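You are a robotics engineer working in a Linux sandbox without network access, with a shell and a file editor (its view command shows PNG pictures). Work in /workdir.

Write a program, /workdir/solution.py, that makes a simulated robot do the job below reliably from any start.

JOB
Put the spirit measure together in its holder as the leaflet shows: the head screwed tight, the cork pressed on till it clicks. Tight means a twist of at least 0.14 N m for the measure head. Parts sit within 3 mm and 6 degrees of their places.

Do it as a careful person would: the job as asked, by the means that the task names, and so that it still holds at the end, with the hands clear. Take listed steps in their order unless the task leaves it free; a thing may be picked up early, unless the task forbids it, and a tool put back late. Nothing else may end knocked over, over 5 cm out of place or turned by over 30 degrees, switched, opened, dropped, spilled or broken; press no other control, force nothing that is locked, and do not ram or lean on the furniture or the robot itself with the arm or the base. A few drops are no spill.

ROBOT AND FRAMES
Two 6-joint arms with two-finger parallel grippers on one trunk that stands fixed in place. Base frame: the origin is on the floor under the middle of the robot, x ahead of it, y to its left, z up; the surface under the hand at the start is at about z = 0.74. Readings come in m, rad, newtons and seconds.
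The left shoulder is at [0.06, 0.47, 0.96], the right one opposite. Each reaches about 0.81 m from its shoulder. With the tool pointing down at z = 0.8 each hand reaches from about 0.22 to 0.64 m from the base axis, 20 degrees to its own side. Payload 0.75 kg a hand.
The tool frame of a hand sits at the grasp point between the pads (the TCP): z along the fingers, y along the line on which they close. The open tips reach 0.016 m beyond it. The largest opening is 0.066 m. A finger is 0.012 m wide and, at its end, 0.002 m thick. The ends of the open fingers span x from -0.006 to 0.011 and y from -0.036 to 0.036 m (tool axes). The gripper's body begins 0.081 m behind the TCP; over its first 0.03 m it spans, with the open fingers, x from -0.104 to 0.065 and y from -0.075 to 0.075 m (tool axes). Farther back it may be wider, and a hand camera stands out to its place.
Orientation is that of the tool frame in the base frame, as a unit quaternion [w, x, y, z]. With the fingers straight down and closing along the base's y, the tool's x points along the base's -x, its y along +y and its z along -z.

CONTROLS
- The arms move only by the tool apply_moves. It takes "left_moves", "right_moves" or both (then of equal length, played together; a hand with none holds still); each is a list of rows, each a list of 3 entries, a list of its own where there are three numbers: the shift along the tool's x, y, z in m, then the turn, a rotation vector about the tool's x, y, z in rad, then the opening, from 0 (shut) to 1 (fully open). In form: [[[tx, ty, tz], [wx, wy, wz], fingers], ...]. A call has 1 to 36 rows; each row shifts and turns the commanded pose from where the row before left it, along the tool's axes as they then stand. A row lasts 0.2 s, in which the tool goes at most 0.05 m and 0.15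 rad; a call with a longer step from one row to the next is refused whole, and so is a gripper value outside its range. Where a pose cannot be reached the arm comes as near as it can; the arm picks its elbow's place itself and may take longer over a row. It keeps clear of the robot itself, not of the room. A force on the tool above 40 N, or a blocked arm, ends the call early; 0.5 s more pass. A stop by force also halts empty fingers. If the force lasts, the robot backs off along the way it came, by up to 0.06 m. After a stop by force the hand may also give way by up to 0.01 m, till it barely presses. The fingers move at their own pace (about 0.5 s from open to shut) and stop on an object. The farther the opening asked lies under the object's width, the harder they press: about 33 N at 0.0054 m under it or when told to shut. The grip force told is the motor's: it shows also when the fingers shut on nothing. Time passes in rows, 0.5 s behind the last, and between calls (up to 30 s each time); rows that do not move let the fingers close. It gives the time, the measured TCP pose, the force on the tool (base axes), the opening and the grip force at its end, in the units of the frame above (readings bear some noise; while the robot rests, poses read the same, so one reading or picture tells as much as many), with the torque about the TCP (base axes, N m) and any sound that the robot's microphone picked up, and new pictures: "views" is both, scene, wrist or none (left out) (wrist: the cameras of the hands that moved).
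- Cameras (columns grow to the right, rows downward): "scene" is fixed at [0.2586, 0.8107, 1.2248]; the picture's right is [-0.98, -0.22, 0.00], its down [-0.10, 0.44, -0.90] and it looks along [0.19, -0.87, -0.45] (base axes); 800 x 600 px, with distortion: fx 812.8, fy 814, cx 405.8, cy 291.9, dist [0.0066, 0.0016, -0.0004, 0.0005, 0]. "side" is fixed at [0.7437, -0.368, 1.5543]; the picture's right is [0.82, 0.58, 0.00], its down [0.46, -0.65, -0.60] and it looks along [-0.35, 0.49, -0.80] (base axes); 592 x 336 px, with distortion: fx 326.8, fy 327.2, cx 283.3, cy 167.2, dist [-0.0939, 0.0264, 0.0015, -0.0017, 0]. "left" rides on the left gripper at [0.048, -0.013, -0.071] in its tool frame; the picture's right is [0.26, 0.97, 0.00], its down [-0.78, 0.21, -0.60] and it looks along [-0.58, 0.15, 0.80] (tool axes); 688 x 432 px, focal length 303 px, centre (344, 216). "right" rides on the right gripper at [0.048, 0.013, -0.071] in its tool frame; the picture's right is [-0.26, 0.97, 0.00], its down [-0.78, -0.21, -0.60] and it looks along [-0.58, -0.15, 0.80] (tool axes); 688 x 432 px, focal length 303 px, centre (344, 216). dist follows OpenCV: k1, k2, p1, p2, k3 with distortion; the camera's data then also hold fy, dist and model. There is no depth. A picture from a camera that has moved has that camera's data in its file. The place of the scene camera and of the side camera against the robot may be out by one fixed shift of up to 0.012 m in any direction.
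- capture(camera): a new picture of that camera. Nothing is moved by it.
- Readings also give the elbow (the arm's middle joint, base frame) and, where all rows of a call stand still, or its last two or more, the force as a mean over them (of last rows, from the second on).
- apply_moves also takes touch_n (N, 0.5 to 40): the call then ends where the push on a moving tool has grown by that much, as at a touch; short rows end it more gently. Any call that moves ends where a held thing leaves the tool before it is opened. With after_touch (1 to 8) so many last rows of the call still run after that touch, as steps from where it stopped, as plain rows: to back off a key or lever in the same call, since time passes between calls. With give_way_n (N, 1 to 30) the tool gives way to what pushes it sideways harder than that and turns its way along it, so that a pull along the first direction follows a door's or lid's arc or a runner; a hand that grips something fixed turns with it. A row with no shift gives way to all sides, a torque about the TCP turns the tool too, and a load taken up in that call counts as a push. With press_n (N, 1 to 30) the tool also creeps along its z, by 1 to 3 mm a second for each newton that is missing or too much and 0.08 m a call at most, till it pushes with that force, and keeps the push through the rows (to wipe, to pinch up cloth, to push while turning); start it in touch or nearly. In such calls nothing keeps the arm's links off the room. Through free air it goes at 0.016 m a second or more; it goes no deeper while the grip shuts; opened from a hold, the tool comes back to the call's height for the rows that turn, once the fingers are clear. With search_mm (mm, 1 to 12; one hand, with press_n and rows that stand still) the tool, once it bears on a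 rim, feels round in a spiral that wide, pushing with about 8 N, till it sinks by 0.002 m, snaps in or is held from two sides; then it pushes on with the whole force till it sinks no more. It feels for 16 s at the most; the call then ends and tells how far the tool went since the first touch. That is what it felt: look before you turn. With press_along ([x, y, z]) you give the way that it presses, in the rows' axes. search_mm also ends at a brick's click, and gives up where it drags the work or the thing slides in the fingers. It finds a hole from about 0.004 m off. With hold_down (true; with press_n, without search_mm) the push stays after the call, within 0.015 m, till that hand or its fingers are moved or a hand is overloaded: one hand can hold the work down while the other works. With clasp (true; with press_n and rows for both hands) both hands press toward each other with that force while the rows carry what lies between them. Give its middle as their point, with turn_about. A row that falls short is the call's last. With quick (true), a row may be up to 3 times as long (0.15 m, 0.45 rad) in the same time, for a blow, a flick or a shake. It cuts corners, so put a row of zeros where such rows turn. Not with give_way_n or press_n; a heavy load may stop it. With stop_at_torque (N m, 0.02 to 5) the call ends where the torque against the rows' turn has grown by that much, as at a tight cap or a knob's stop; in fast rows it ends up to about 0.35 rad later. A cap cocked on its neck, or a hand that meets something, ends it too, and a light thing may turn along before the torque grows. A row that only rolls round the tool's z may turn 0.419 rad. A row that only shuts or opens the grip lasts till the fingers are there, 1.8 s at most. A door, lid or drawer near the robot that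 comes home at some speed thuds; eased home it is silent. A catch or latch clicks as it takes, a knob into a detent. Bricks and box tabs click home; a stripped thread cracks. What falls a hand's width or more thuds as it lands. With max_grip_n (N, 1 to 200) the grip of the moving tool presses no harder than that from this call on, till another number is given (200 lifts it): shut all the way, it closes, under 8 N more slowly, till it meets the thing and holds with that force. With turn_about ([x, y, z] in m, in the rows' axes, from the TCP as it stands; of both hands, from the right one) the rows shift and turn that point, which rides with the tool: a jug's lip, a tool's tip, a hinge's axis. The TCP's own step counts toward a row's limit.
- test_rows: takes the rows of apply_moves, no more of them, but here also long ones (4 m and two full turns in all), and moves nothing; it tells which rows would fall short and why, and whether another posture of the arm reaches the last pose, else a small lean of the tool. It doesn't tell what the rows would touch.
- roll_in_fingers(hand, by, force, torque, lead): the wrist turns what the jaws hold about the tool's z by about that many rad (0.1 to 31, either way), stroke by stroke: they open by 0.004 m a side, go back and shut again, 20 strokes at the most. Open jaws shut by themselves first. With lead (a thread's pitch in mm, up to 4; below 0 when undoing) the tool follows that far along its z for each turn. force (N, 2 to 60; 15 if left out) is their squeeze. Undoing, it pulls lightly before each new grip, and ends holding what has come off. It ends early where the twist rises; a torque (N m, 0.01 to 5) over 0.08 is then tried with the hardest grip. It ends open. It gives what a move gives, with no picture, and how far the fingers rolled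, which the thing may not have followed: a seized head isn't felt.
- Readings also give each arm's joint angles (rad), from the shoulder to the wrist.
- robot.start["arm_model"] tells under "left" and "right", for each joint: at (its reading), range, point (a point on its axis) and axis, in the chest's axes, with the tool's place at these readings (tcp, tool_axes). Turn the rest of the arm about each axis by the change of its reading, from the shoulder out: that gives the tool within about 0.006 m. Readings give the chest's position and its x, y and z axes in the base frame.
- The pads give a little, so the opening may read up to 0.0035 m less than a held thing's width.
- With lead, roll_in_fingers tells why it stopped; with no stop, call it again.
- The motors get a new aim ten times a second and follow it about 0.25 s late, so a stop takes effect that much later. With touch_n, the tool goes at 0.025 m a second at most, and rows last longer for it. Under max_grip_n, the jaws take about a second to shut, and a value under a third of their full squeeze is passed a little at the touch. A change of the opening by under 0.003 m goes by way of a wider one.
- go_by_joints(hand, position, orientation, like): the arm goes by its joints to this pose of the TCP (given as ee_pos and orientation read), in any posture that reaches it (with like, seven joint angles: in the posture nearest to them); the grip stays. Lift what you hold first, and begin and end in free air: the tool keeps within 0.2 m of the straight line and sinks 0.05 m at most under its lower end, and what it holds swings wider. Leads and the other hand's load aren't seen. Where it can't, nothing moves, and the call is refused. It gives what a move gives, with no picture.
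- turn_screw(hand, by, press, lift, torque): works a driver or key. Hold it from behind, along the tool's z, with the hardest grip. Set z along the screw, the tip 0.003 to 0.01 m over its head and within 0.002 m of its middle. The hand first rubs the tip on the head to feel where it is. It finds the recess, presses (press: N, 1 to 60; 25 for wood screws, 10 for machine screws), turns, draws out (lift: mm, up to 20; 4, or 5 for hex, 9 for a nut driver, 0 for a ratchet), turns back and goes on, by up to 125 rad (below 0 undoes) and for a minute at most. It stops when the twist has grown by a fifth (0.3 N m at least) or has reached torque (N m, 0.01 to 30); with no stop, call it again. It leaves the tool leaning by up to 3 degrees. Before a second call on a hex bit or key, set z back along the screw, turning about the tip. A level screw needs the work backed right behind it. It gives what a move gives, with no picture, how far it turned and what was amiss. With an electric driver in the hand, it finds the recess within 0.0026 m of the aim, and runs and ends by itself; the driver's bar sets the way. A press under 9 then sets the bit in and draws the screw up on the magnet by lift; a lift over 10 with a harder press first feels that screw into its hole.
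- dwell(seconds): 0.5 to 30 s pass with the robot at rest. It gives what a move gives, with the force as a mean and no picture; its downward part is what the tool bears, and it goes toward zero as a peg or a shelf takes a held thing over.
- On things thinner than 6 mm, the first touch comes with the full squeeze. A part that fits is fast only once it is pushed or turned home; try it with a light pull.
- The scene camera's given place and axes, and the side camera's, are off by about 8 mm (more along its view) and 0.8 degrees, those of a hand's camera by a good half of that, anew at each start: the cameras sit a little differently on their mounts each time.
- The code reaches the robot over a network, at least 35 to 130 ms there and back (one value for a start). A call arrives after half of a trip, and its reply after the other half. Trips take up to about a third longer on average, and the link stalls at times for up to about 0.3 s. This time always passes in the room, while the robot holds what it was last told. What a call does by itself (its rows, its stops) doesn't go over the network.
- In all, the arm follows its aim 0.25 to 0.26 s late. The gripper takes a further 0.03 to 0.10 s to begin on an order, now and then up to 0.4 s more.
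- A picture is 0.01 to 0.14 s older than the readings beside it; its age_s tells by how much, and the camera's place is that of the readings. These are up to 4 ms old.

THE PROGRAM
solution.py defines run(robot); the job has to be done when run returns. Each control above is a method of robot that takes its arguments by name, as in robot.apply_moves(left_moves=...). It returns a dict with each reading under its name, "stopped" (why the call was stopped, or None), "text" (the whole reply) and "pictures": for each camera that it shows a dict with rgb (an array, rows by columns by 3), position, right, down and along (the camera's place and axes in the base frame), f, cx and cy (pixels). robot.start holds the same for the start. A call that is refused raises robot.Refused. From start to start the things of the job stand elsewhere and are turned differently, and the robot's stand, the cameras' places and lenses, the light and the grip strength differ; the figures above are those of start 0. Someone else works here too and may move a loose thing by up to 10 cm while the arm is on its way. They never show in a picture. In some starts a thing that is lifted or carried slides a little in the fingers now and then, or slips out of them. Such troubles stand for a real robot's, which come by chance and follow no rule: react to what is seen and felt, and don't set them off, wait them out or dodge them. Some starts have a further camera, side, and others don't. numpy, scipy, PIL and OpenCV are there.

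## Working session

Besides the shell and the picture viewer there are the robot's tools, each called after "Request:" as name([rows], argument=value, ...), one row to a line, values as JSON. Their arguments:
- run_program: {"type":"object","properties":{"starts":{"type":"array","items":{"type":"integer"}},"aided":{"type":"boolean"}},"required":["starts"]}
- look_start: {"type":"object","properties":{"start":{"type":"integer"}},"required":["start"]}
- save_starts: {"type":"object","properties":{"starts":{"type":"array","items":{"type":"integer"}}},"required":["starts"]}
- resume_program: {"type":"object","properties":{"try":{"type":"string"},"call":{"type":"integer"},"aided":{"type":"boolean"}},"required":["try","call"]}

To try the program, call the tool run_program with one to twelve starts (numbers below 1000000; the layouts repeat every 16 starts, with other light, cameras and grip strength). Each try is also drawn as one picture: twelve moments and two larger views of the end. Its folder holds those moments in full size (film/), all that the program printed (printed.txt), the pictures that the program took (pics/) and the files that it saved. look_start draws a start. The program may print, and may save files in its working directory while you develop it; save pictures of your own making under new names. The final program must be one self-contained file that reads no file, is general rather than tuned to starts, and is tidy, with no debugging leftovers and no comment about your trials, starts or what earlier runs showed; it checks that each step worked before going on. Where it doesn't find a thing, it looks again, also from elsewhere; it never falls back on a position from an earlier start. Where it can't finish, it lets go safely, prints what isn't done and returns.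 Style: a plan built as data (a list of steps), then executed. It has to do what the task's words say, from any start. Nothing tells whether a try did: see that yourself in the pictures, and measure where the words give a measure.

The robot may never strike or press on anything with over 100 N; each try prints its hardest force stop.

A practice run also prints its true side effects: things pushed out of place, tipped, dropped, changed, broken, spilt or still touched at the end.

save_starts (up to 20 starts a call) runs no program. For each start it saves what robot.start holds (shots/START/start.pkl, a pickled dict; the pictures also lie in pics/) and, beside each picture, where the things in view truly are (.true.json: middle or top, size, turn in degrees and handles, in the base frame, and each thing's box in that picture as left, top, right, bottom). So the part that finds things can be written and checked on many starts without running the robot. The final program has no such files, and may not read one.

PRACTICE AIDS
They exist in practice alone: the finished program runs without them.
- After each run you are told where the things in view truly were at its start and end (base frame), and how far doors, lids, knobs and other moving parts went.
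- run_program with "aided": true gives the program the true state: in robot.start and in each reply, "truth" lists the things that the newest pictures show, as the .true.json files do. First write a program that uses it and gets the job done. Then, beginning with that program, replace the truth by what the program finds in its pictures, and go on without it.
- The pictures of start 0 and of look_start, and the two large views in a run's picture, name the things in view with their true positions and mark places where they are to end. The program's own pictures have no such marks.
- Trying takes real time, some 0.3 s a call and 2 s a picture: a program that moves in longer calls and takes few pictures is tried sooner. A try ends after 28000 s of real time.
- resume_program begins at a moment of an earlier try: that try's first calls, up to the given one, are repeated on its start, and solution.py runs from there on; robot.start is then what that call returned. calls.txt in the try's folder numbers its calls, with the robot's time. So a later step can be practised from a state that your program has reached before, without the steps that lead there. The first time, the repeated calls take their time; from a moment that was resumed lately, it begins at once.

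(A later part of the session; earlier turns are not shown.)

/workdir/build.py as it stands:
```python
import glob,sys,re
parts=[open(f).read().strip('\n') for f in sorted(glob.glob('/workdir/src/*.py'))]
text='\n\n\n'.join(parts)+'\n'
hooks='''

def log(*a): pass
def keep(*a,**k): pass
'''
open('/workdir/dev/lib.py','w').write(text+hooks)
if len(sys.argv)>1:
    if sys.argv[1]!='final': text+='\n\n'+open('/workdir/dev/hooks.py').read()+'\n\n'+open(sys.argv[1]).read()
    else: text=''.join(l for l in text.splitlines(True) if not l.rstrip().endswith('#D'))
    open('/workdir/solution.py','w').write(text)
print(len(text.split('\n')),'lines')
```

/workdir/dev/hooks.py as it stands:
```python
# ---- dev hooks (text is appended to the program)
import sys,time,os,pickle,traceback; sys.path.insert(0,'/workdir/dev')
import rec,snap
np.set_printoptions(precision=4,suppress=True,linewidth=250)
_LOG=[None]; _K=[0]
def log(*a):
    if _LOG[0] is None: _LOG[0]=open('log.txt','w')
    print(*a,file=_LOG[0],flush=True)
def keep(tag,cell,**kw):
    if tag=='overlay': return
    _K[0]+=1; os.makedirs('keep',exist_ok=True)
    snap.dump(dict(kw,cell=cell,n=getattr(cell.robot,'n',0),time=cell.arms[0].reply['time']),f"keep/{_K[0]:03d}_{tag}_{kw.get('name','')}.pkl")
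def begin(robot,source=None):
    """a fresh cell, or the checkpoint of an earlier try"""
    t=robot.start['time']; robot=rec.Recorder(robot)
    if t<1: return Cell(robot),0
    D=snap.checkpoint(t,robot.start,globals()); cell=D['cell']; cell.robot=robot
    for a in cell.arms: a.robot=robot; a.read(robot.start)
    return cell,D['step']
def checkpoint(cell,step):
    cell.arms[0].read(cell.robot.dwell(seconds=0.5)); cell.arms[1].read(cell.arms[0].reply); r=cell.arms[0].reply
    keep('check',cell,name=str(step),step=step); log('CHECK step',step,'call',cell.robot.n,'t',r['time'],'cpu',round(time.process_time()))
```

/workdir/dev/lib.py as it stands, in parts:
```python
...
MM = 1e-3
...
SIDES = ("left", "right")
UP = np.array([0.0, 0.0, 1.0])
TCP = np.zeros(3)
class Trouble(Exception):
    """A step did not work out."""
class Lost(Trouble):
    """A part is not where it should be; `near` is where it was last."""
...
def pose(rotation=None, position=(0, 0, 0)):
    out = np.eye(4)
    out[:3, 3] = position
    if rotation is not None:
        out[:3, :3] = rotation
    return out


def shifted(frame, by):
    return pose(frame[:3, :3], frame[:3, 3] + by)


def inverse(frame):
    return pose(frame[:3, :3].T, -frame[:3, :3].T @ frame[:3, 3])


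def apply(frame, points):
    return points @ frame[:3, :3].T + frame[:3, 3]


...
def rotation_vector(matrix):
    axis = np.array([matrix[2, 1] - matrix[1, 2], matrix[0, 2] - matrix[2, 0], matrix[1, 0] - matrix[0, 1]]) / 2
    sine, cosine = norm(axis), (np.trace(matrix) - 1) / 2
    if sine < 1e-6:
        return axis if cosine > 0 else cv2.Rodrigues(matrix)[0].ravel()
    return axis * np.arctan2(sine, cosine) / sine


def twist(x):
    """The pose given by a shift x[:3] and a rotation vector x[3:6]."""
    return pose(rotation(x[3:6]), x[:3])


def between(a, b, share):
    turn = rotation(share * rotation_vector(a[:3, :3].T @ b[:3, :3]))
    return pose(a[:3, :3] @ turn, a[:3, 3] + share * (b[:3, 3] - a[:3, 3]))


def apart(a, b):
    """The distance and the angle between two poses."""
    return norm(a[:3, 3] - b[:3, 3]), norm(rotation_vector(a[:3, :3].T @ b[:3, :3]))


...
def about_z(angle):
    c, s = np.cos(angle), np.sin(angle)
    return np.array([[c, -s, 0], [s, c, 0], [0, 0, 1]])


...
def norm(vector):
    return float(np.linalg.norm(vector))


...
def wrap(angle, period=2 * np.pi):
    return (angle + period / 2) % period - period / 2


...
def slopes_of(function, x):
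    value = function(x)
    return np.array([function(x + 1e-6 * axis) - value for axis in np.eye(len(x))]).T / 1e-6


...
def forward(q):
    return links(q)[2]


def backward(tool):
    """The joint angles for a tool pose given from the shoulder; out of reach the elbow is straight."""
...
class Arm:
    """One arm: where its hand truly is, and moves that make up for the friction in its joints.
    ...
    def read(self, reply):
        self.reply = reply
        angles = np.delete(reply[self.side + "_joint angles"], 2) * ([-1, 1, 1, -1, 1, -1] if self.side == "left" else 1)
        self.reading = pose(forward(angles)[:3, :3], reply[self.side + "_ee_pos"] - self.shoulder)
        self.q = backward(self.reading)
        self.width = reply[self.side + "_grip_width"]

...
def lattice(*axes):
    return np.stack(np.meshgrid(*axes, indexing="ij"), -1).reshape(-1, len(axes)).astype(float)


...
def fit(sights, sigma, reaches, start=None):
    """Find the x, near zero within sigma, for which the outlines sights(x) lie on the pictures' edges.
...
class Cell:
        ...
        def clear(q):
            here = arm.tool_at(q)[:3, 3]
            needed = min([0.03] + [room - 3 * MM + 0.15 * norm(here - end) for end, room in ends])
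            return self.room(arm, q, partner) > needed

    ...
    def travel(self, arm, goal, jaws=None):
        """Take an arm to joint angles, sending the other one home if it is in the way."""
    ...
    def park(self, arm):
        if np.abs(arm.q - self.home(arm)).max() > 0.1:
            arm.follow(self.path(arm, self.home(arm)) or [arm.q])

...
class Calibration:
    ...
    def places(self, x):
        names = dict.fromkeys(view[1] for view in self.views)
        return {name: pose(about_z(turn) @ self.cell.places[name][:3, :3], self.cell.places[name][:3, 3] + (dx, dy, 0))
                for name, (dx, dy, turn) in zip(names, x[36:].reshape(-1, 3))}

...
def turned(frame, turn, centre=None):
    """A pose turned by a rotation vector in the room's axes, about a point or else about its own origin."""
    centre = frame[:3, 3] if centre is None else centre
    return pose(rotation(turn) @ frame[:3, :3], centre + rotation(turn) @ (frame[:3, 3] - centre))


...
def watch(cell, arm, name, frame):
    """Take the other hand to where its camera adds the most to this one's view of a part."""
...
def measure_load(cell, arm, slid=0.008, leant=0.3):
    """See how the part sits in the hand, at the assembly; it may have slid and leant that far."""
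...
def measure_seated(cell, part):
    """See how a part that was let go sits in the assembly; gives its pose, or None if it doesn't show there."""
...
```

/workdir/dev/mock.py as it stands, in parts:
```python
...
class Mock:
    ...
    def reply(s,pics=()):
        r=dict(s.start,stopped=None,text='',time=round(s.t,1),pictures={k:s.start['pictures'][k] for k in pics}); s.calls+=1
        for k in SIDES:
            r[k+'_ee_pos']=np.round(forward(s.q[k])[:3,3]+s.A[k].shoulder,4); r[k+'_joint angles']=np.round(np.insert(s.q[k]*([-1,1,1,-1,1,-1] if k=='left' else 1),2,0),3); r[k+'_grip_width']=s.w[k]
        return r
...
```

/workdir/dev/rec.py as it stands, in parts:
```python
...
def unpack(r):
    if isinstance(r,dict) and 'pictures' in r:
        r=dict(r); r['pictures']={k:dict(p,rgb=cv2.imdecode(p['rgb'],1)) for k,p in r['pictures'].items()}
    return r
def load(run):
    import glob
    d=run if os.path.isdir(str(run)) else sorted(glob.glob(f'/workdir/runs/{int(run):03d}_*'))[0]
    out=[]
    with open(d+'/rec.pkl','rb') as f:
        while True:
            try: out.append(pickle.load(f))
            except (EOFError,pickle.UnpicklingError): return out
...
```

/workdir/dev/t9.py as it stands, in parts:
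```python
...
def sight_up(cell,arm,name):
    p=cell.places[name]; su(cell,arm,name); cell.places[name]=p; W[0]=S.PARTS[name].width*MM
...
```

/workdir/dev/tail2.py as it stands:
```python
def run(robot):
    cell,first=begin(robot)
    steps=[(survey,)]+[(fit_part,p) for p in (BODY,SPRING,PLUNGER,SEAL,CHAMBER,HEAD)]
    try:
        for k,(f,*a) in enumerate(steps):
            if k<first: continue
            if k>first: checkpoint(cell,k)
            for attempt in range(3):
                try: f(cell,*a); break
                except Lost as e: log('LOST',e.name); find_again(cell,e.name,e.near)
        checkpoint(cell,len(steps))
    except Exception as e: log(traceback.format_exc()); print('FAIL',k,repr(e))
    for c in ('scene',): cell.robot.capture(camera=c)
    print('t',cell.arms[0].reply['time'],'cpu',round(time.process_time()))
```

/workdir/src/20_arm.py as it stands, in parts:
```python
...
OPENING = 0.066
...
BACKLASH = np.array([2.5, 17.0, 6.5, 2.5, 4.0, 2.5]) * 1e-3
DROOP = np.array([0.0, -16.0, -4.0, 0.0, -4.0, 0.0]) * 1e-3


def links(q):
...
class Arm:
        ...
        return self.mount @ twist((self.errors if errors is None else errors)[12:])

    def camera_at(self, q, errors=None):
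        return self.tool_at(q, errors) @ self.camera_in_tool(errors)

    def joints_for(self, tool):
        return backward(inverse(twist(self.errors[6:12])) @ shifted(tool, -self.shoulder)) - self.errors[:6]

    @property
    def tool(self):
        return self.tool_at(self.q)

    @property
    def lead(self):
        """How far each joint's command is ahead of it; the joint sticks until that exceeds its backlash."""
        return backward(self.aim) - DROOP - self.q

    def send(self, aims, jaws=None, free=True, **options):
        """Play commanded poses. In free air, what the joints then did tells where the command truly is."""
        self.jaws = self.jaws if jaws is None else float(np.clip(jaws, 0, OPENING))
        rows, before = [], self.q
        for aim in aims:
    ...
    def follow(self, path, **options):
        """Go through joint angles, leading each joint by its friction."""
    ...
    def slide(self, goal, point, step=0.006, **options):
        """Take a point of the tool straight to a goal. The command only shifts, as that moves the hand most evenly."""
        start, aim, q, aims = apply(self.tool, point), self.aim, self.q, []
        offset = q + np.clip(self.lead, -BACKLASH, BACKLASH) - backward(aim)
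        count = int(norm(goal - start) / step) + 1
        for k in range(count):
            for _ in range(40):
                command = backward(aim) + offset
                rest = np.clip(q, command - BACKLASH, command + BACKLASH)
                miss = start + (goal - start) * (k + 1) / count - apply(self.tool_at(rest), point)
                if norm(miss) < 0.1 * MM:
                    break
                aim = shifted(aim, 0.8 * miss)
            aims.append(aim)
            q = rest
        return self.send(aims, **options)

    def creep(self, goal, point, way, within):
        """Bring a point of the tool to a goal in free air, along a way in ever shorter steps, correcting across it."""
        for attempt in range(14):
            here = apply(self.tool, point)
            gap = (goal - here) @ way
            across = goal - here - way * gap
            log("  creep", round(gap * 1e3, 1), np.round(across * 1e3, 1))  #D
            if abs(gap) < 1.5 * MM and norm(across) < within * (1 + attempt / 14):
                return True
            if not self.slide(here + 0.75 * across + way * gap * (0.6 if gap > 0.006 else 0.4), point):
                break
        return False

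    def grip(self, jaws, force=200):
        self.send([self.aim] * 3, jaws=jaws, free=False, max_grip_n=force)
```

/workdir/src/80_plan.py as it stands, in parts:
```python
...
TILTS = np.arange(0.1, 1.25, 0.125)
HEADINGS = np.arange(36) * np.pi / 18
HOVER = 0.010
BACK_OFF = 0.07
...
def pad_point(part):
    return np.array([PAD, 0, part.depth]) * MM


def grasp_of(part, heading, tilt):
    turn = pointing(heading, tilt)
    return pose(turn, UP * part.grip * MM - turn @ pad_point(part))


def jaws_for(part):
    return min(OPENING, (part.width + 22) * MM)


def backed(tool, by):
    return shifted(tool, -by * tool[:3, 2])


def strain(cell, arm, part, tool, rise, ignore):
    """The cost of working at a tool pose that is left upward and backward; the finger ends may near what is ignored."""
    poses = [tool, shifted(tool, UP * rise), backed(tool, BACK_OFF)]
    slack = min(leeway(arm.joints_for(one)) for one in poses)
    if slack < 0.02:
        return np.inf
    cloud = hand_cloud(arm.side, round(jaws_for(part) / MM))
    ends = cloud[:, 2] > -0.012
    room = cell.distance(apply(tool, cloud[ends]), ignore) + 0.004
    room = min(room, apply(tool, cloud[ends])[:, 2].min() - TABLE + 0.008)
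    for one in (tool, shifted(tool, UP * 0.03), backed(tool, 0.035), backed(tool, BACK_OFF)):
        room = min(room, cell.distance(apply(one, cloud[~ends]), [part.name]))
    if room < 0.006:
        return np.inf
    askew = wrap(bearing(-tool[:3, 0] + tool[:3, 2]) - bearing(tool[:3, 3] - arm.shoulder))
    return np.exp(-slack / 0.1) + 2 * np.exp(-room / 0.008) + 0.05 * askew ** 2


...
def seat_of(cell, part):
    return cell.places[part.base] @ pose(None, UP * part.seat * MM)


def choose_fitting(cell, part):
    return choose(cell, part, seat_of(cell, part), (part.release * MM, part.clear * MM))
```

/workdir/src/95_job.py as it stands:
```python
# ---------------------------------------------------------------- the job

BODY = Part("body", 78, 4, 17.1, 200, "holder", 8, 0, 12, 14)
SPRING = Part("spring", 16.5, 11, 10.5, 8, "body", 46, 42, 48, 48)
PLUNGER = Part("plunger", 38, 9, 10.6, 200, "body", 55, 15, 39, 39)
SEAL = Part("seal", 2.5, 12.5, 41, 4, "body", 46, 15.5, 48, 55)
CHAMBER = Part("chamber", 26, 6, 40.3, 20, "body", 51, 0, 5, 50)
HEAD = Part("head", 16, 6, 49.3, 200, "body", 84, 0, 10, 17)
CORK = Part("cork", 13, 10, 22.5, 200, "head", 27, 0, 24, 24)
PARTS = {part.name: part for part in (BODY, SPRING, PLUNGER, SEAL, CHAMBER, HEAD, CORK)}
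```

View /workdir/start0/pics/000_scene.png

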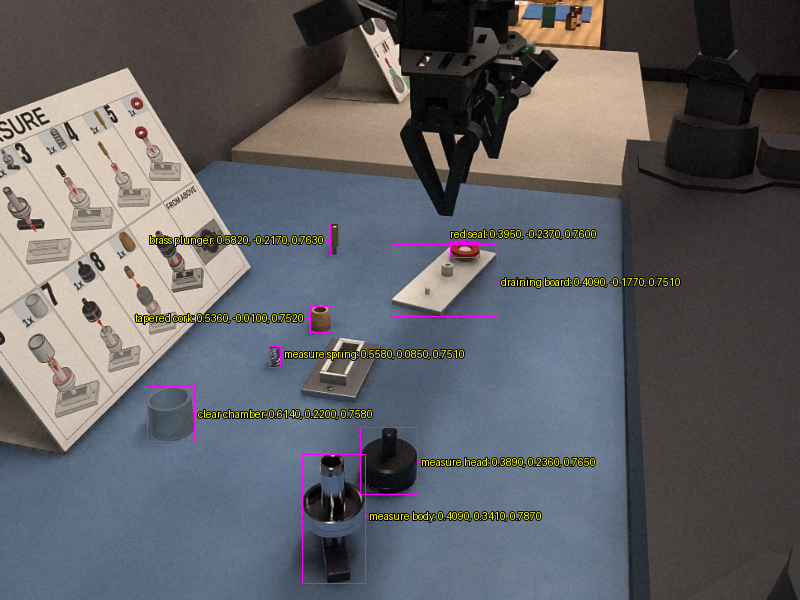

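```bash
cd /workdir; ls; ls runs | tail -30; cat dev/mock.py dev/t9.py dev/snap.py dev/v1.py dev/lg.sh; cat shots/0/pics/000_scene.true.json | head -c 3000
```

```text
build.py
dev
pics
runs
shots
solution.py
src
start0
012_start12
012_start13
012_start15
012_start2
012_start4
012_start5
012_start6
012_start7
012_start8
013_start0
013_start10
013_start2
013_start3
013_start6
013_start7
014_start0
014_start7
015_start7
016_start2
016_start7
017_start7
018_start1
018_start4
019_start0
019_start10
019_start2
020_start0
020_start10
020_start2
020_start5
"""dev only: kinematic stand-in for the robot"""
import pickle, numpy as np, lib
from lib import *
class Mock:
    class Refused(Exception): pass
    def __init__(s,start=0):
        s.start=pickle.load(open(f'/workdir/shots/{start}/start.pkl','rb')); s.t=0; s.A={k:Arm(s,k) for k in SIDES}; s.q={k:s.A[k].q.copy() for k in SIDES}; s.aim={k:s.A[k].aim.copy() for k in SIDES}; s.w={k:.066 for k in SIDES}; s.rows=0; s.calls=0
    def reply(s,pics=()):
        r=dict(s.start,stopped=None,text='',time=round(s.t,1),pictures={k:s.start['pictures'][k] for k in pics}); s.calls+=1
        for k in SIDES:
            r[k+'_ee_pos']=np.round(forward(s.q[k])[:3,3]+s.A[k].shoulder,4); r[k+'_joint angles']=np.round(np.insert(s.q[k]*([-1,1,1,-1,1,-1] if k=='left' else 1),2,0),3); r[k+'_grip_width']=s.w[k]
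        return r
    def apply_moves(s,**kw):
        for k in SIDES:
            for t,w,g in kw.get(k+'_moves',()):
                s.aim[k]=s.aim[k]@twist(np.r_[t,w]); c=backward(s.aim[k]); s.t+=.2; s.rows+=1
                if c[2]<.25 or c[4]<.1 or c[1]>1.22: print('MOCK limit',k,c)
                c=c-DROOP*.8; s.q[k]=np.clip(s.q[k],c-BACKLASH*1.25,c+BACKLASH*1.25); s.w[k]=g*.066
        s.t+=.6; return s.reply()
    def capture(s,camera): return s.reply([camera])
from dv import *
import mock,sys,os,snap
sys.path.insert(0,'/workdir'); import solution as S
os.makedirs('/tmp/m',exist_ok=True); os.chdir('/tmp/m')
s=int(sys.argv[1]); m=mock.Mock(s); D=pickle.load(open(f'/tmp/surv{s}.pkl','rb'))
cap=m.capture
def capture(camera):
    r=cap(camera)
    if camera in SIDES:
        T=shifted(forward(m.q[camera]),m.A[camera].shoulder)@m.A[camera].mount
        r['pictures']={camera:dict(r['pictures'][camera],position=T[:3,3],right=T[:3,0],down=T[:3,1],along=T[:3,2])}
    return r
m.capture=capture; m.dwell=lambda seconds:m.reply()
am=m.apply_moves; W=[0]
def apply_moves(**kw):
    am(**kw)
    for k in SIDES: m.w[k]=max(m.w[k],W[0])
    return m.reply()
m.apply_moves=apply_moves
def survey(cell):
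    cell.places=dict(D['places']); cell.surveyed=True
    for a,e in zip(cell.arms,D['errors']): a.errors=e; a.view=cell.picture(a.side)
S.survey=survey; S.SHOWN=-1
su,ob=S.sight_up,S.observe
def sight_up(cell,arm,name):
    p=cell.places[name]; su(cell,arm,name); cell.places[name]=p; W[0]=S.PARTS[name].width*MM
def observe(cell,name,guesses,shifts,pictures):
    P=dict(cell.places); t=time.time(); ob(cell,name,guesses,shifts,pictures); S.log('  cpu',round(time.time()-t,1)); cell.places=P; return guesses[0],1
S.sight_up,S.observe=sight_up,observe
S.run(m); print(m.calls,m.rows)
"""dev only: light pickles of the program's state"""
import pickle,glob,cv2,numpy as np,sys,io
def _make(cls): return _G[0][cls].__new__(_G[0][cls])
_G=[None]
def _setpic(o,st):
    o.__dict__.update(st); o.image=cv2.imdecode(st['image'],-1).astype(np.float32)/64; o.cover=cv2.imdecode(st['cover'],-1).astype(np.float32)/7000; o.cover[o.cover>8.9]=9; o.maps={}
def _set(o,st): o.__dict__.update(st)
class P(pickle.Pickler):
    def reducer_override(s,o):
        n=type(o).__name__
        if isinstance(o,type) or n not in ('Picture','Arm','Cell','Choice','Part'): return NotImplemented
        st=dict(o.__dict__)
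        if n=='Picture':
            st['image']=cv2.imencode('.png',(np.round(o.image*4)*16).astype(np.uint16))[1]; st['cover']=cv2.imencode('.png',(o.cover*7000).astype(np.uint16))[1]; st['maps']={}
            return _make,(n,),st,None,None,_setpic
        if 'robot' in st: st['robot']=None
        if n=='Arm':
            st['reply']={k:v for k,v in o.reply.items() if k not in('pictures','truth')}
            if not s.full: st['view']=None
        return _make,(n,),st,None,None,_set
def dump(o,f):
    with open(f,'wb') as h: p=P(h); p.full='check' in f; p.dump(o)
def load(f,G=None):
    if G is None:
        import lib; G=vars(lib)
    _G[0]=G
    return pickle.load(open(f,'rb'))
def checkpoint(t,start,G):
    import re
    for lg in sorted(glob.glob('/workdir/runs/*/log.txt'),reverse=True):
        for m in re.finditer(r'CHECK step (\d+) call \d+ t ([\d.]+)',open(lg).read()):
            if abs(float(m[2])-t)<.5:
                D=load(glob.glob(lg[:-7]+f'keep/*_check_{m[1]}.pkl')[-1],G)
                if all(np.linalg.norm(np.subtract(D['cell'].arms[0].reply[k+'_ee_pos'],start[k+'_ee_pos']))<.004 for k in('left','right')): return D
    raise SystemExit('no checkpoint')
from dv import *
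import snap,sys
from PIL import Image
def sheet(ims,cols,size):
    H=max(i.shape[0] for i in ims)
    rows=[np.hstack([np.pad(i,((0,H-i.shape[0]+2),(0,size+3-i.shape[1]),(0,0))) for i in (ims+[ims[0]*0]*cols)[k:k+cols]]) for k in range(0,len(ims),cols)]
    Image.fromarray(np.vstack(rows)).save('/workdir/pics/a.png')
if __name__=='__main__':
  ims=[]; size=int(sys.argv[1]); pad=int(sys.argv[2])
  for f in sys.argv[3:]:
    D=snap.load(f); c=D['cell']; n=D['name']
    for p in D['pictures']:
        fr=D['guesses'][0] if 'guesses' in D else c.places[n]
        ims.append(show(p,[sight_of(p,n,fr,c.places)],size=size,pad=pad,text=f.split('/')[-3][9:]+' '+f.split('/')[-1][:3]))
  sheet(ims,1500//size//2*2,size)
#!/bin/bash
# lg.sh run start [from-pattern] [lines]
f=$(ls -d /workdir/runs/$(printf %03d $1)_start$2*/ | head -1)log.txt
sed -n "/${3:-.}/,\$p" $f | head -${4:-60} | sed -E 's/ +/ /g; s/\[ /[/g; s/, /,/g; s/ \]/]/g' | cut -c1-170
{"time_s": 0.0, "things": [{"name": "measure body", "centre": [0.409, 0.341, 0.787], "size": [0.064, 0.049, 0.094], "yaw": -67.0, "tilt": 0, "foot_top_z": [0.74, 0.834], "box": [302, 454, 365, 583]}, {"name": "measure spring", "centre": [0.558, 0.085, 0.751], "size": [0.012, 0.011, 0.022], "yaw": 25.0, "tilt": 0, "foot_top_z": [0.74, 0.762], "box": [269, 346, 280, 367]}, {"name": "brass plunger", "centre": [0.582, -0.217, 0.763], "size": [0.012, 0.012, 0.046], "yaw": -53.0, "tilt": 0, "foot_top_z": [0.74, 0.786], "box": [330, 223, 339, 255]}, {"name": "red seal", "centre": [0.395, -0.237, 0.76], "size": [0.042, 0.042, 0.005], "yaw": -103.0, "tilt": 0, "foot_top_z": [0.758, 0.763], "box": [450, 242, 479, 257]}, {"name": "clear chamber", "centre": [0.614, 0.22, 0.758], "size": [0.042, 0.042, 0.036], "yaw": -66.0, "tilt": 0, "foot_top_z": [0.74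, 0.776], "box": [147, 386, 194, 441]}, {"name": "measure head", "centre": [0.389, 0.236, 0.765], "size": [0.051, 0.051, 0.051], "yaw": 154.0, "tilt": 0, "foot_top_z": [0.74, 0.791], "box": [360, 427, 417, 494]}, {"name": "tapered cork", "centre": [0.536, -0.01, 0.752], "size": [0.025, 0.025, 0.024], "yaw": 179.0, "tilt": 0, "foot_top_z": [0.74, 0.764], "box": [310, 306, 331, 332]}, {"name": "draining board", "centre": [0.409, -0.177, 0.751], "size": [0.2, 0.07, 0.023], "yaw": -103.0, "tilt": 0, "foot_top_z": [0.74, 0.763], "box": [391, 244, 497, 316]}]}
```

```bash
cd /workdir/dev; cat > kk.py <<'E'
import rec,numpy as np,glob
from lib import *
np.set_printoptions(precision=3,suppress=True,linewidth=200)
X=[];Y=[]
for d in ['019_start0','019_start2','019_start10']:
    L=rec.load('/workdir/runs/'+d)
    class R: start=rec.unpack(L[0][2])
    A={s:Arm(R,s) for s in SIDES}; prev=None
    for name,kw,r in L[1:]:
        if name=='note' or not isinstance(r,dict) or 'left_ee_pos' not in r: continue
        for s in SIDES:
            a=A[s]; q0=a.q; r0=a.reply; a.read(r)
            rows=kw.get(s+'_moves')
            if rows and len(rows)==1 and 'press_n' not in kw and not r['stopped']:
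                def tau(q,r):
                    T=forward(q); J=slopes_of(lambda x:np.r_[forward(x)[:3,3],rotation_vector(forward(x)[:3,:3]@T[:3,:3].T)],q)
                    return -J.T@np.r_[r[s+'_contact_force'],r[s+'_moment']]
                T=forward(q0); dc=backward(T@twist(np.r_[rows[0][0],rows[0][1]]))-backward(T)
                X.append(dc-(a.q-q0)); Y.append(tau(a.q,r)-tau(q0,r0))
X=np.array(X);Y=np.array(Y);print(len(X))
for j in range(6):
    k=X[:,j]@Y[:,j]/(X[:,j]@X[:,j]); print(j,round(k,1),'sd lead',X[:,j].std().round(4),'corr',np.corrcoef(X[:,j],Y[:,j])[0,1].round(2))
E
timeout 200 python kk.py
```

```text
286
0 53.9 sd lead 0.0014 corr 0.15
1 -101.1 sd lead 0.0062 corr -0.47
2 148.1 sd lead 0.0078 corr 0.65
3 26.3 sd lead 0.0012 corr 0.22
4 -120.3 sd lead 0.0048 corr -0.47
5 4.6 sd lead 0.002 corr 0.26
```

```bash
cd /workdir; python - <<'E'
import re
p='src/20_arm.py'; s=open(p).read()
s=s.replace('''DROOP = np.array([0.0, -16.0, -4.0, 0.0, -4.0, 0.0]) * 1e-3
''','''DROOP = np.array([0.0, -16.0, -4.0, 0.0, -4.0, 0.0]) * 1e-3
STIFFNESS = np.array([43.0, 265.0, 227.0, 10.4, 37.0, 10.4])
''')
s=s.replace('''                aim = shifted(aim, 0.8 * miss)
            aims.append(aim)
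''','''                aim = shifted(aim, 0.8 * miss)
            if norm(miss) > 0.003:
                raise Trouble(f"the {self.side} arm does not reach that far")
            aims.append(aim)
''')
s=s.replace('''    def grip(self, jaws, force=200):''','''    def settle(self, goal, point, within):
        """Nudge a point of the tool until it hangs right over a goal, by less than 3 mm."""
        for attempt in range(30):
            miss = goal + UP * 1.5 * MM - apply(self.tool, point)
            if abs(miss[2]) < 1.5 * MM and norm(miss[:2]) < within * (1 + attempt / 30):
                break
            self.slide(apply(self.tool, point) + miss * (0.7, 0.7, 0.5), point)
        log("  settle", attempt, np.round(miss * 1e3, 1))  #D

    def pushing(self, aim, point, force):
        """A commanded pose, changed so that a point of the tool pushes with some more force."""
        return forward(backward(aim) + force @ slopes_of(lambda q: apply(forward(q), point), self.q) / STIFFNESS)

    def grip(self, jaws, force=200):''')
s=s.replace('''    @property
    def lead(self):''','''    @property
    def force(self):
        return np.array(self.reply[self.side + "_contact_force"])

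    @property
    def lead(self):''')
open(p,'w').write(s)
E
cat > src/85_actions.py <<'E'
# ---------------------------------------------------------------- taking and putting

def take(cell, part, choice):
    """Go up to a part along the fingers, grip it and lift it."""
    arm, name, pads = choice.arm, part.name, pad_point(part)
    cell.park(arm.partner)
    cell.travel(arm, arm.joints_for(backed(cell.places[name] @ choice.grasp, BACK_OFF)), jaws_for(part))
    sight_up(cell, arm, name)
    arm.follow([arm.joints_for(backed(cell.places[name] @ choice.grasp, back)) for back in (0.056, 0.042, 0.03)])
    sight_up(cell, arm, name)
    tool = cell.places[name] @ choice.grasp
    arrived = arm.creep(apply(tool, pads), pads, tool[:3, 2], 0.9 * MM)
    if arrived:
        held = inverse(arm.tool) @ cell.places[name]
        arm.grip(0, part.squeeze)
    log("  grip", name, arrived, arm.width, arm.reply[arm.side + "_grip_force"])  #D
    if not arrived or abs(arm.width - part.width * MM) > 0.003:
        withdraw(arm, part)
        raise Lost(name, cell.places[name][:3, 3])
    arm.load, arm.load_width = name, arm.width
    arm.held = shifted(held, [0, -apply(held, UP * part.grip * MM)[1], 0])
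    del cell.places[name]
    arm.slide(arm.tool[:3, 3] + UP * 0.035, TCP)


def withdraw(arm, part):
    """Open the hand and draw it back along the fingers."""
    arm.load = None
    arm.grip(jaws_for(part))
    arm.slide(backed(arm.tool, BACK_OFF)[:3, 3], TCP, 0.012)


def square_tool(cell, arm, part, stay):
    """The tool's pose that has the held part square on its seat, turned as suits the arm; it would rather stay as it is."""
    seat = seat_of(cell, part)
    seen = seat[:3, :3].T @ (arm.tool @ arm.held)[:3, :3]
    now = np.arctan2(seen[1, 0] - seen[0, 1], seen[0, 0] + seen[1, 1])
    turns = np.array([0, np.pi]) if part.name == "body" else now + HEADINGS
    tools = [seat @ pose(about_z(turn)) @ inverse(arm.held) for turn in turns]
    rise = (part.clear - part.release) * MM + HOVER
    costs = np.array([strain(cell, arm, part, shifted(tool, UP * part.release * MM), rise, cell.built + ["table"], 0.6)
                      for tool in tools]) + stay * (np.abs(wrap(turns - now)) > 0.1)
    if not np.isfinite(costs.min()):
        raise Trouble(f"the {part.name} sits badly in the hand")
    return tools[costs.argmin()]


def line_up(cell, arm, part, carried):
    """Hold the part square over its seat, with the other hand watching."""
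    hover = UP * (part.clear * MM + HOVER)
    for k in range(7):
        tool = shifted(square_tool(cell, arm, part, 2.0 * (carried or k > 0)), hover)
        distance, angle = apart(arm.tool, tool)
        askew = rotation_vector(tool[:3, :3] @ arm.tool[:3, :3].T)
        if k > 1 and distance < 0.005 and abs(askew[2]) < 0.01 and norm(askew[:2]) < 0.025:
            break
        if (k == 0 and not carried) or angle > 0.4:
            cell.travel(arm, arm.joints_for(tool))
            watch(cell, arm, part.name, tool @ arm.held)
        else:
            arm.follow([arm.joints_for(between(arm.tool, tool, share)) for share in (0.5, 1)])
        if k < 2 or angle > 0.1:
            measure_load(cell, arm)
    log("  line_up", k, askew.round(3), "tilt", round(np.arccos(-arm.tool[2, 2]), 2))  #D


def height_of(cell, arm, part):
    """How far the held part is above its seat."""
    return (arm.tool @ arm.held - seat_of(cell, part))[2, 3]


def work_in(cell, arm, part):
    """Let the held part down into its fit. Where it bears on the rim, press lightly and feel round in a spiral."""
    end, centre = arm.held[:3, 3], seat_of(cell, part)[:3, 3]
    slack, waited = arm.aim[2, 3] - height_of(cell, arm, part), 0
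    trace = []  #D
    for _ in range(45):
        height, miss = height_of(cell, arm, part), (centre - apply(arm.tool, end)) * (1, 1, 0)
        trace.append(np.r_[-miss[:2], height, slack + height - arm.aim[2, 3]] * 1e3)  #D
        if height < (part.release + 1.5) * MM or waited > 24:
            break
        inside = height < (part.mouth - 3) * MM
        if inside:
            miss *= max(0, 1 - 0.8 * MM / (norm(miss) + 1e-9))
        else:
            miss += about_z(0.8 * waited)[:, 0] * np.clip(waited - 5, 0, 16) * 0.1 * MM
        waited += not inside or height < (part.release + 3) * MM
        spare = 0.006 + 0.0002 * waited - (slack + height - arm.aim[2, 3])
        arm.send([shifted(arm.aim, 0.7 * miss - UP * np.clip(spare, -MM, (1 + inside) * MM))], free=False)
    log("  work_in", len(trace), " ".join("%.1f,%.1f,%.0f,%.0f" % tuple(t) for t in trace[::len(trace) // 9 + 1] + trace[-1:]))  #D


def lift_out(cell, arm, part):
    """Raise the held part straight up until it is clear."""
    hover = part.clear * MM + HOVER
    for _ in range(12):
        rest = hover - height_of(cell, arm, part)
        if rest < 0.003:
            return
        arm.slide(seat_of(cell, part)[:3, 3] + UP * (hover - max(0, rest - 0.009)), arm.held[:3, 3], 0.003)


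def insert(cell, arm, part):
    """Carry the held part to the assembly and put it in, down to where it is let go."""
    for attempt in range(5):
        line_up(cell, arm, part, attempt > 0)
        if part.clear > part.mouth + 4:
            arm.creep(seat_of(cell, part)[:3, 3] + UP * (part.mouth + 8) * MM, arm.held[:3, 3], -UP, 1.2 * MM)
        measure_load(cell, arm, 0.003, 0.12)
        mouth = seat_of(cell, part)[:3, 3] + UP * part.mouth * MM
        arm.creep(mouth + UP * 0.0035, arm.held[:3, 3], -UP, 0.8 * MM)
        if part.release >= part.mouth:
            measure_load(cell, arm, 0.002, 0.06)
            return arm.settle(seat_of(cell, part)[:3, 3] + UP * (part.mouth + 0.5) * MM, arm.held[:3, 3], 0.3 * MM)
        work_in(cell, arm, part)
        measure_load(cell, arm, 0.006, 0.24)
        log("  in", np.round((arm.tool @ arm.held - seat_of(cell, part))[:3, 3] * 1e3, 1), "axis", (arm.tool @ arm.held)[:2, 2].round(2), "t", arm.reply["time"])  #D
        if height_of(cell, arm, part) < (part.release + part.mouth) / 2 * MM:
            return
        lift_out(cell, arm, part)
    raise Trouble(f"the {part.name} does not go in")


def fit_part(cell, part):
    choice = choose_fitting(cell, part)
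    if choice is None:
        raise Trouble(f"the {part.name} cannot be reached")
    arm = choice.arm
    log("FIT", part.name, arm.side, round(choice.cost, 2), "tilt", round(np.arccos(-choice.grasp[2, 2]), 2), "t", arm.reply["time"])  #D
    take(cell, part, choice)
    insert(cell, arm, part)
    if part.name == "cork":
        press_home(cell, arm, part)
    cell.places[part.name] = arm.tool @ arm.held
    withdraw(arm, part)
    frame = measure_seated(cell, part)
    log("SEATED", None if frame is None else np.round((inverse(seat_of(cell, part)) @ frame)[:3, 3] * 1e3, 1))  #D
    cell.places[part.name] = frame if part.name in ("body", "head") and frame is not None else seat_of(cell, part)
    cell.built.append(part.name)
E
cat > src/87_fasten.py <<'E'
# ---------------------------------------------------------------- screwing and pressing

TIGHT = 0.2
STROKE_STEP = 0.05


def steer(arm, goal, gain):
    """The commanded pose, corrected toward a pose of the tool in all but its height."""
    turn = rotation_vector(goal[:3, :3] @ arm.tool[:3, :3].T)
    return shifted(turned(arm.aim, gain * turn), gain * (goal - arm.tool)[:3, 3] * (1, 1, 0))


def press_home(cell, arm, part):
    """Press the held part straight down, ever harder, until it clicks."""
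    goal, start, clicked = arm.tool, arm.force, False
    for count in range(1, 25):
        arm.send([arm.pushing(steer(arm, goal, 0.6), arm.held[:3, 3], -UP * 1.5)], free=False)
        clicked = "click" in arm.reply["text"]
        log("  press", count, np.round((arm.tool - goal)[:3, 3] * 1e3, 1), round(height_of(cell, arm, part) * 1e3, 1), arm.force - start, "lead", (arm.lead * 1e3).round(), arm.reply["stopped"], notes(arm.reply))  #D
        if clicked or arm.reply["stopped"] or (arm.force - start)[2] > 32:
            break
    arm.send([between(arm.aim, forward(arm.q + DROOP), share) for share in (0.3, 0.6, 1)], free=False)
    return clicked


def stroke_plan(cell, part):
    """The arm and the tool's poses, in the part's frame, for the longest clockwise stroke round the seated part."""
    best, place = (-np.inf, None, None), cell.places[part.name]
    for arm in cell.arms:
        for tilt in TILTS[:5]:
            costs = np.array([strain(cell, arm, part, place @ grasp_of(part, heading, tilt), 0.01, cell.built) for heading in HEADINGS])
            for first, count in lattice(np.arange(36), np.arange(4, 11)).astype(int):
                worth = 0.2 * count - costs[(first - np.arange(count + 1)) % 36].max() - tilt
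                if worth > best[0]:
                    headings = HEADINGS[first] - np.arange(0, count * HEADINGS[1], STROKE_STEP)
                    best = worth, arm, [grasp_of(part, heading, tilt) for heading in headings]
    if best[1] is None:
        raise Trouble(f"the {part.name} cannot be turned")
    return best[1:]


def screw_tight(cell, part):
    """Turn the seated part clockwise, stroke by stroke, until it is tight."""
    arm, grasps = stroke_plan(cell, part)
    pads = pad_point(part)
    log("SCREW", arm.side, len(grasps), "tilt", round(np.arccos(-grasps[0][2, 2]), 2), "t", arm.reply["time"])  #D
    cell.park(arm.partner)
    cell.travel(arm, arm.joints_for(backed(cell.places[part.name] @ grasps[0], BACK_OFF)), OPENING)
    arm.follow([arm.joints_for(backed(cell.places[part.name] @ grasps[0], back)) for back in (0.056, 0.042, 0.03)])
    sight_up(cell, arm, part.name)
    place = cell.places[part.name]
    total = 0
    for stroke in range(16):
        tool = place @ grasps[0]
        arm.creep(apply(tool, pads), pads, tool[:3, 2], 1.2 * MM)
        arm.grip(0, 10)
        start = arm.tool
        log("  stroke", stroke, "w", arm.width, "m", arm.reply[arm.side + "_moment"], end=" ")  #D
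        free = arm.follow([arm.joints_for(shifted(place @ grasp, -UP * 0.004)) for grasp in grasps], free=False, stop_at_torque=TIGHT)
        turn = -rotation_vector(arm.tool[:3, :3] @ start[:3, :3].T)[2]
        total += turn
        log("turn", round(turn, 2), round(total, 2), "m", arm.reply[arm.side + "_moment"], "f", arm.force, "off", np.round((apply(arm.tool, pads) - apply(tool, pads)) * 1e3, 1), notes(arm.reply))  #D
        arm.grip(OPENING)
        if not free and turn < 0.3:
            break
        arm.follow([arm.joints_for(shifted(place @ grasp, UP * 0.002)) for grasp in grasps[int(turn / STROKE_STEP)::-2] + grasps[:1]])
    withdraw(arm, part)
E
python - <<'E'
p='/workdir/src/80_plan.py'; s=open(p).read()
s=s.replace("def strain(cell, arm, part, tool, rise, ignore):","def strain(cell, arm, part, tool, rise, ignore, caution=1.0):")
s=s.replace("    if slack < 0.02:\n","    if slack < 0.2 * caution - 0.18:\n").replace("    if room < 0.006:","    if room < 0.006 * caution:")
open(p,'w').write(s)
p='/workdir/src/95_job.py'; s=open(p).read()
s=s.replace('''16.5, 11, 10.5, 8,''','''16.5, 11, 10.5, 20,''').replace('''41, 4, "body", 46, 15.5, 48, 55''','''41, 3, "body", 46, 48, 48, 55''').replace('"head", 27, 0, 24, 24','"head", 27, 10, 24, 24')
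open(p,'w').write(s)
p='/workdir/src/20_arm.py'; s=open(p).read()
s=s.replace('''                log("  creep", round(gap * 1e3, 1), np.round(across * 1e3, 1))  #D\n''','').replace('''            log("  creep", round(gap * 1e3, 1), np.round(across * 1e3, 1))  #D\n''','')
open(p,'w').write(s)
p='/workdir/dev/hooks.py'; s=open(p).read()
s=s.replace("def log(*a):","def notes(r): return [l[:150] for l in r['text'].split('\\n') if l and not l.startswith(('left_','right_','chest','time'))]\ndef log(*a,**k):").replace("flush=True)","flush=True,**k)")
open(p,'w').write(s)
p='/workdir/build.py'; s=open(p).read()
s=s.replace("def log(*a): pass","def log(*a,**k): pass\ndef notes(r): pass")
open(p,'w').write(s)
p='/workdir/dev/tail2.py'; s=open(p).read()
s=s.replace("CHAMBER,HEAD)]","CHAMBER,HEAD)]+[(screw_tight,HEAD),(fit_part,CORK)]")
open(p,'w').write(s)
E
python build.py dev/tail2.py; cd dev; sed -i 's/^S.run(m)/S.Cell.robot=None; S.run(m)/' t9.py; time timeout 500 python t9.py 0; grep -v observe /tmp/m/log.txt | cut -c1-200 | head -90
```

```text
1695 lines
t 577.6 cpu 32
735 1931
CHECK step 1 call 3 t 0 cpu 1
FIT body left 0.11 tilt 0.23 t 0
  sight body 0.11 [10.  -0.5  0.1]
  sight body 0.1 [ 3.3 -7.5  0. ]
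  grip body True 0.0171 0.0
  watch 25 [-0.02 -0.21  0.02] own [-0.07  0.01  0.13]
  cpu 0.5
  cpu 0.5
  line_up 2 [ 0. -0. -0.] tilt 0.22
  cpu 0.3
  work_in 13 -0.1,0.1,16,0 -0.1,0.0,14,-0 -0.0,-0.0,12,-0 0.1,0.0,10,-0 0.2,0.0,8,-0 0.2,0.0,4,-0 0.3,0.0,-0,-0 0.3,0.0,-0,-0
  cpu 0.3
  in [ 0.3  0.  -0. ] axis [-0. -0.] t 35.2
  cpu 0.2
SEATED [0. 0. 0.]
CHECK step 2 call 46 t 38.2 cpu 5
FIT spring left 0.92 tilt 0.85 t 38.2
  sight spring 0.12 [-1.6 -1.9 -0. ]
  sight spring 0.1 [-6.5  9.4  0.1]
  grip spring True 0.0105 0.0
  watch 25 [ 0.05 -0.2   0.01] own [-0.1  -0.01  0.04]
  cpu 0.3
  cpu 0.3
  line_up 2 [-0.  0. -0.] tilt 0.85
  cpu 0.2
  work_in 10 -0.0,0.1,53,0 0.0,0.0,51,-0 0.0,0.0,49,-0 0.1,0.2,47,-0 0.0,0.1,45,-0 0.1,0.1,43,-0
  cpu 0.3
  in [ 0.1  0.1 42.7] axis [-0. -0.] t 78.4
  cpu 0.2
SEATED [0. 0. 0.]
CHECK step 3 call 85 t 81.4 cpu 9
FIT plunger right 0.31 tilt 0.73 t 81.4
  sight plunger 0.03 [ 5.  -1.1 -0. ]
  sight plunger 0.04 [-2.8  5.2  0.1]
  grip plunger True 0.0106 0.1
  watch 25 [-0.06  0.2   0.04] own [-0.08 -0.04  0.07]
  cpu 0.3
  cpu 0.3
  line_up 2 [-0.    -0.001 -0.   ] tilt 0.73
  cpu 0.2
  work_in 19 0.3,-0.3,44,0 0.1,-0.0,41,-0 -0.0,-0.0,38,0 -0.1,-0.0,34,-0 0.1,0.2,28,0 0.1,0.3,22,-0 0.1,0.5,16,-0 0.1,0.5,16,-0
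  cpu 0.3
  in [ 0.1  0.5 16.1] axis [-0.  0.] t 123.2
  cpu 0.2
SEATED [0. 0. 0.]
CHECK step 4 call 133 t 126.2 cpu 13
FIT seal right 0.41 tilt 0.73 t 126.2
  sight seal 0.06 [ 10.1 -11.9  -0.4]
  sight seal 0.05 [11.9  9.8  0.2]
  grip seal True 0.041 0.1
  watch 25 [0.07 0.19 0.09] own [-0.08 -0.04  0.04]
  cpu 0.4
  cpu 0.4
  line_up 2 [ 0.002 -0.001 -0.   ] tilt 0.73
  cpu 0.3
  cpu 0.2
  settle 3 [-0.1 -0.  -0.7]
  cpu 0.2
SEATED [0. 0. 0.]
CHECK step 5 call 168 t 164.8 cpu 17
FIT chamber left 0.32 tilt 0.48 t 164.8
  sight chamber 0.16 [12.3  6.4 -0. ]
  sight chamber 0.12 [ -0.  -10.7   0.4]
  grip chamber True 0.040299999999999996 0.0
  watch 25 [-0.18 -0.13  0.05] own [-0.04  0.07  0.07]
  cpu 0.5
  cpu 0.5
  line_up 2 [0.    0.001 0.   ] tilt 0.48
  cpu 0.3
  work_in 9 -0.1,-0.1,9,0 -0.3,0.4,7,-0 -0.4,0.2,5,-0 -0.2,-0.0,3,-1 0.3,-0.3,0,-0 0.3,-0.3,0,-0
  cpu 0.3
  in [ 0.3 -0.3  0.2] axis [ 0.01 -0.01] t 207.0
  cpu 0.3
SEATED [0. 0. 0.]
CHECK step 6 call 212 t 210.0 cpu 22
FIT head left 0.58 tilt 0.23 t 210.0
  sight head 0.07 [ 0.1 -7.8 -0.1]
  sight head 0.05 [ 1.4 -6.4  0.1]
  grip head True 0.0493 0.0
  watch 25 [ 0.   -0.25  0.07] own [-0.06  0.03  0.08]
  cpu 0.5
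  cpu 0.5
  line_up 2 [ 0. -0. -0.] tilt 0.22
  cpu 0.3
  work_in 12 -0.1,-0.1,14,0 -0.1,-0.1,12,0 -0.1,-0.1,10,0 -0.1,-0.1,8,0 -0.0,-0.2,6,-0 -0.0,-0.2,2,-0 0.0,-0.2,-0,0
  cpu 0.4
  in [ 0.  -0.2 -0. ] axis [-0. -0.] t 251.4
  cpu 0.3
SEATED [0. 0. 0.]
CHECK step 7 call 257 t 254.4 cpu 27
real	0m32.301s
user	0m31.650s
sys	0m0.800s
```

Request:
run_program(starts=[16,18,21,23,26,19])

```text
start 16: the program ran to its end; ended at 370 s after 358 calls; force stops 0; side effects: measure plunger is still touched; picture: runs/021_start16/film.png
truly, at the start (base frame, m): measure body middle [0.409, 0.341, 0.787], turned -67.0 degrees; measure spring middle [0.558, 0.085, 0.751], turned 25.0 degrees; brass plunger middle [0.582, -0.217, 0.763], turned -53.0 degrees; red seal middle [0.395, -0.237, 0.76], turned -103.0 degrees; clear chamber middle [0.614, 0.22, 0.758], turned -66.0 degrees; measure head middle [0.389, 0.236, 0.765], turned 154.0 degrees; tapered cork middle [0.536, -0.01, 0.752], turned 179.0 degrees; draining board middle [0.409, -0.177, 0.751], turned -103.0 degrees
truly, at the end (base frame, m): measure body middle [0.474, 0.079, 0.796], turned -90.0 degrees; measure spring middle [0.464, 0.079, 0.845], turned 107.0 degrees; brass plunger middle [0.47, 0.079, 0.873], turned -83.0 degrees; red seal middle [0.395, -0.237, 0.76], turned -103.0 degrees; clear chamber middle [0.614, 0.22, 0.758], turned -66.0 degrees; measure head middle [0.389, 0.236, 0.765], turned 154.0 degrees; tapered cork middle [0.536, -0.01, 0.752], turned 179.0 degrees; draining board middle [0.409, -0.177, 0.751], turned -103.0 degrees; leaflet middle [0.78, 0.072, 0.873], turned -92.0 degrees
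FAIL 3 Trouble('the plunger does not go in')
t 370.3 cpu 53

start 18: the program ran to its end; ended at 251 s after 210 calls; force stops 0; side effects: measure spring is still touched; picture: runs/021_start18/film.png
truly, at the start (base frame, m): measure body middle [0.568, 0.023, 0.787], turned 73.0 degrees; measure spring middle [0.504, -0.106, 0.751], turned -142.0 degrees; brass plunger middle [0.527, -0.163, 0.763], turned 119.0 degrees; red seal middle [0.49, -0.378, 0.76], turned -102.0 degrees; clear chamber middle [0.444, 0.097, 0.758], turned -155.0 degrees; measure head middle [0.523, 0.163, 0.765], turned -102.0 degrees; tapered cork middle [0.376, 0.043, 0.752], turned 144.0 degrees; draining board middle [0.503, -0.317, 0.751], turned -102.0 degrees; leaflet middle [0.75, -0.041, 0.873], turned -93.0 degrees
truly, at the end (base frame, m): measure body middle [0.48, -0.02, 0.795], turned 90.0 degrees; measure spring middle [0.472, -0.027, 0.865], turned -130.0 degrees; brass plunger middle [0.527, -0.163, 0.763], turned 119.0 degrees; red seal middle [0.49, -0.378, 0.76], turned -102.0 degrees; clear chamber middle [0.444, 0.097, 0.758], turned -155.0 degrees; measure head middle [0.523, 0.163, 0.765], turned -102.0 degrees; tapered cork middle [0.376, 0.043, 0.752], turned 144.0 degrees; leaflet middle [0.75, -0.041, 0.873], turned -93.0 degrees; draining board middle [0.503, -0.317, 0.751], turned -102.0 degrees
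FAIL 2 Trouble('the spring sits badly in the hand')
t 251.3 cpu 49

start 21: the program ran to its end; ended at 536 s after 431 calls; force stops 2, the hardest at 40 N; side effects: none; picture: runs/021_start21/film.png
truly, at the start (base frame, m): measure body middle [0.449, 0.067, 0.787], turned -54.0 degrees; measure spring middle [0.572, 0.006, 0.751], turned 118.0 degrees; brass plunger middle [0.359, -0.032, 0.763], turned -55.0 degrees; red seal middle [0.511, -0.339, 0.76], turned -90.0 degrees; clear chamber middle [0.564, 0.211, 0.758], turned 97.0 degrees; measure head middle [0.552, -0.099, 0.765], turned -52.0 degrees; tapered cork middle [0.374, -0.133, 0.752], turned 137.0 degrees; draining board middle [0.511, -0.277, 0.751], turned -90.0 degrees; leaflet middle [0.723, 0.088, 0.873], turned -92.0 degrees
truly, at the end (base frame, m): measure body middle [0.48, -0.019, 0.795], turned -90.0 degrees; measure spring middle [0.48, -0.019, 0.805], turned 92.0 degrees; brass plunger middle [0.48, -0.019, 0.825], turned -99.0 degrees; red seal middle [0.48, -0.02, 0.839], turned -118.0 degrees; clear chamber middle [0.383, -0.415, 0.761], turned -3.0 degrees; measure head middle [0.552, -0.099, 0.765], turned -52.0 degrees; tapered cork middle [0.374, -0.133, 0.752], turned 137.0 degrees; leaflet middle [0.723, 0.088, 0.873], turned -92.0 degrees; draining board middle [0.51, -0.277, 0.751], turned -91.0 degrees
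FAIL 5 Trouble('the chamber cannot be reached')
t 513.2 cpu 93

start 23: the program ran to its end; ended at 811 s after 513 calls; force stops 0; side effects: measure cork is still touched; picture: runs/021_start23/film.png
truly, at the start (base frame, m): measure body middle [0.588, 0.242, 0.787], turned -169.0 degrees; measure spring middle [0.615, 0.086, 0.751], turned -48.0 degrees; brass plunger middle [0.502, -0.272, 0.763], turned 57.0 degrees; red seal middle [0.451, -0.167, 0.76], turned -99.0 degrees; clear chamber middle [0.362, 0.137, 0.758], turned -48.0 degrees; measure head middle [0.664, 0.353, 0.765], turned -145.0 degrees; tapered cork middle [0.576, -0.176, 0.752], turned -10.0 degrees; draining board middle [0.461, -0.106, 0.751], turned -99.0 degrees
truly, at the end (base frame, m): measure body middle [0.481, 0.081, 0.795], turned 90.0 degrees; red seal middle [0.481, 0.081, 0.797], turned -117.0 degrees; clear chamber middle [0.482, 0.081, 0.817], turned 3.0 degrees; measure head middle [0.483, 0.081, 0.855], turned 50.0 degrees; tapered cork middle [0.49, 0.079, 0.892], turned 40.0 degrees; draining board middle [0.459, -0.107, 0.751], turned -100.0 degrees; leaflet middle [0.761, -0.006, 0.873], turned -97.0 degrees
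FAIL 8 Trouble('the cork sits badly in the hand')
t 810.4 cpu 70

start 26: the program ran to its end; ended at 314 s after 321 calls; force stops 0; side effects: measure body is still touched; picture: runs/021_start26/film.png
truly, at the start (base frame, m): measure body middle [0.413, -0.148, 0.787], turned 80.0 degrees; measure spring middle [0.501, -0.059, 0.751], turned -102.0 degrees; brass plunger middle [0.354, -0.153, 0.763], turned -39.0 degrees; red seal middle [0.56, -0.249, 0.76], turned -74.0 degrees; clear chamber middle [0.387, 0.336, 0.758], turned -172.0 degrees; measure head middle [0.409, 0.146, 0.765], turned -131.0 degrees; tapered cork middle [0.421, -0.215, 0.752], turned -70.0 degrees; draining board middle [0.543, -0.189, 0.751], turned -74.0 degrees; leaflet middle [0.739, -0.02, 0.873], turned -94.0 degrees
truly, at the end (base frame, m): measure body middle [0.473, 0.03, 0.82], turned 109.0 degrees; measure spring middle [0.501, -0.059, 0.751], turned -102.0 degrees; brass plunger middle [0.354, -0.153, 0.763], turned -39.0 degrees; red seal middle [0.56, -0.249, 0.76], turned -74.0 degrees; clear chamber middle [0.387, 0.336, 0.758], turned -172.0 degrees; measure head middle [0.409, 0.146, 0.765], turned -131.0 degrees; tapered cork middle [0.421, -0.215, 0.752], turned -70.0 degrees; draining board middle [0.543, -0.189, 0.751], turned -74.0 degrees; leaflet middle [0.739, -0.02, 0.873], turned -94.0 degrees
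FAIL 1 Trouble('the body does not go in')
t 314.2 cpu 46

start 19: the program ran to its end; ended at 188 s after 125 calls; force stops 0; side effects: measure spring is still touched; picture: runs/021_start19/film.png
truly, at the start (base frame, m): measure body middle [0.432, 0.109, 0.787], turned -108.0 degrees; measure spring middle [0.538, -0.067, 0.751], turned 67.0 degrees; brass plunger middle [0.438, -0.173, 0.763], turned -84.0 degrees; red seal middle [0.623, -0.264, 0.76], turned -86.0 degrees; clear chamber middle [0.479, 0.424, 0.758], turned -39.0 degrees; measure head middle [0.64, 0.358, 0.765], turned -75.0 degrees; tapered cork middle [0.419, -0.071, 0.752], turned -63.0 degrees
truly, at the end (base frame, m): measure body middle [0.53, 0.03, 0.795], turned -91.0 degrees; measure spring middle [0.529, 0.03, 0.857], turned 49.0 degrees; brass plunger middle [0.438, -0.173, 0.763], turned -84.0 degrees; red seal middle [0.623, -0.264, 0.76], turned -86.0 degrees; clear chamber middle [0.479, 0.424, 0.758], turned -39.0 degrees; measure head middle [0.64, 0.358, 0.765], turned -75.0 degrees; tapered cork middle [0.419, -0.071, 0.752], turned -63.0 degrees; draining board middle [0.619, -0.203, 0.751], turned -86.0 degrees; leaflet middle [0.794, -0.083, 0.873], turned -95.0 degrees
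FAIL 2 Trouble('the spring sits badly in the hand')
t 187.9 cpu 45
```

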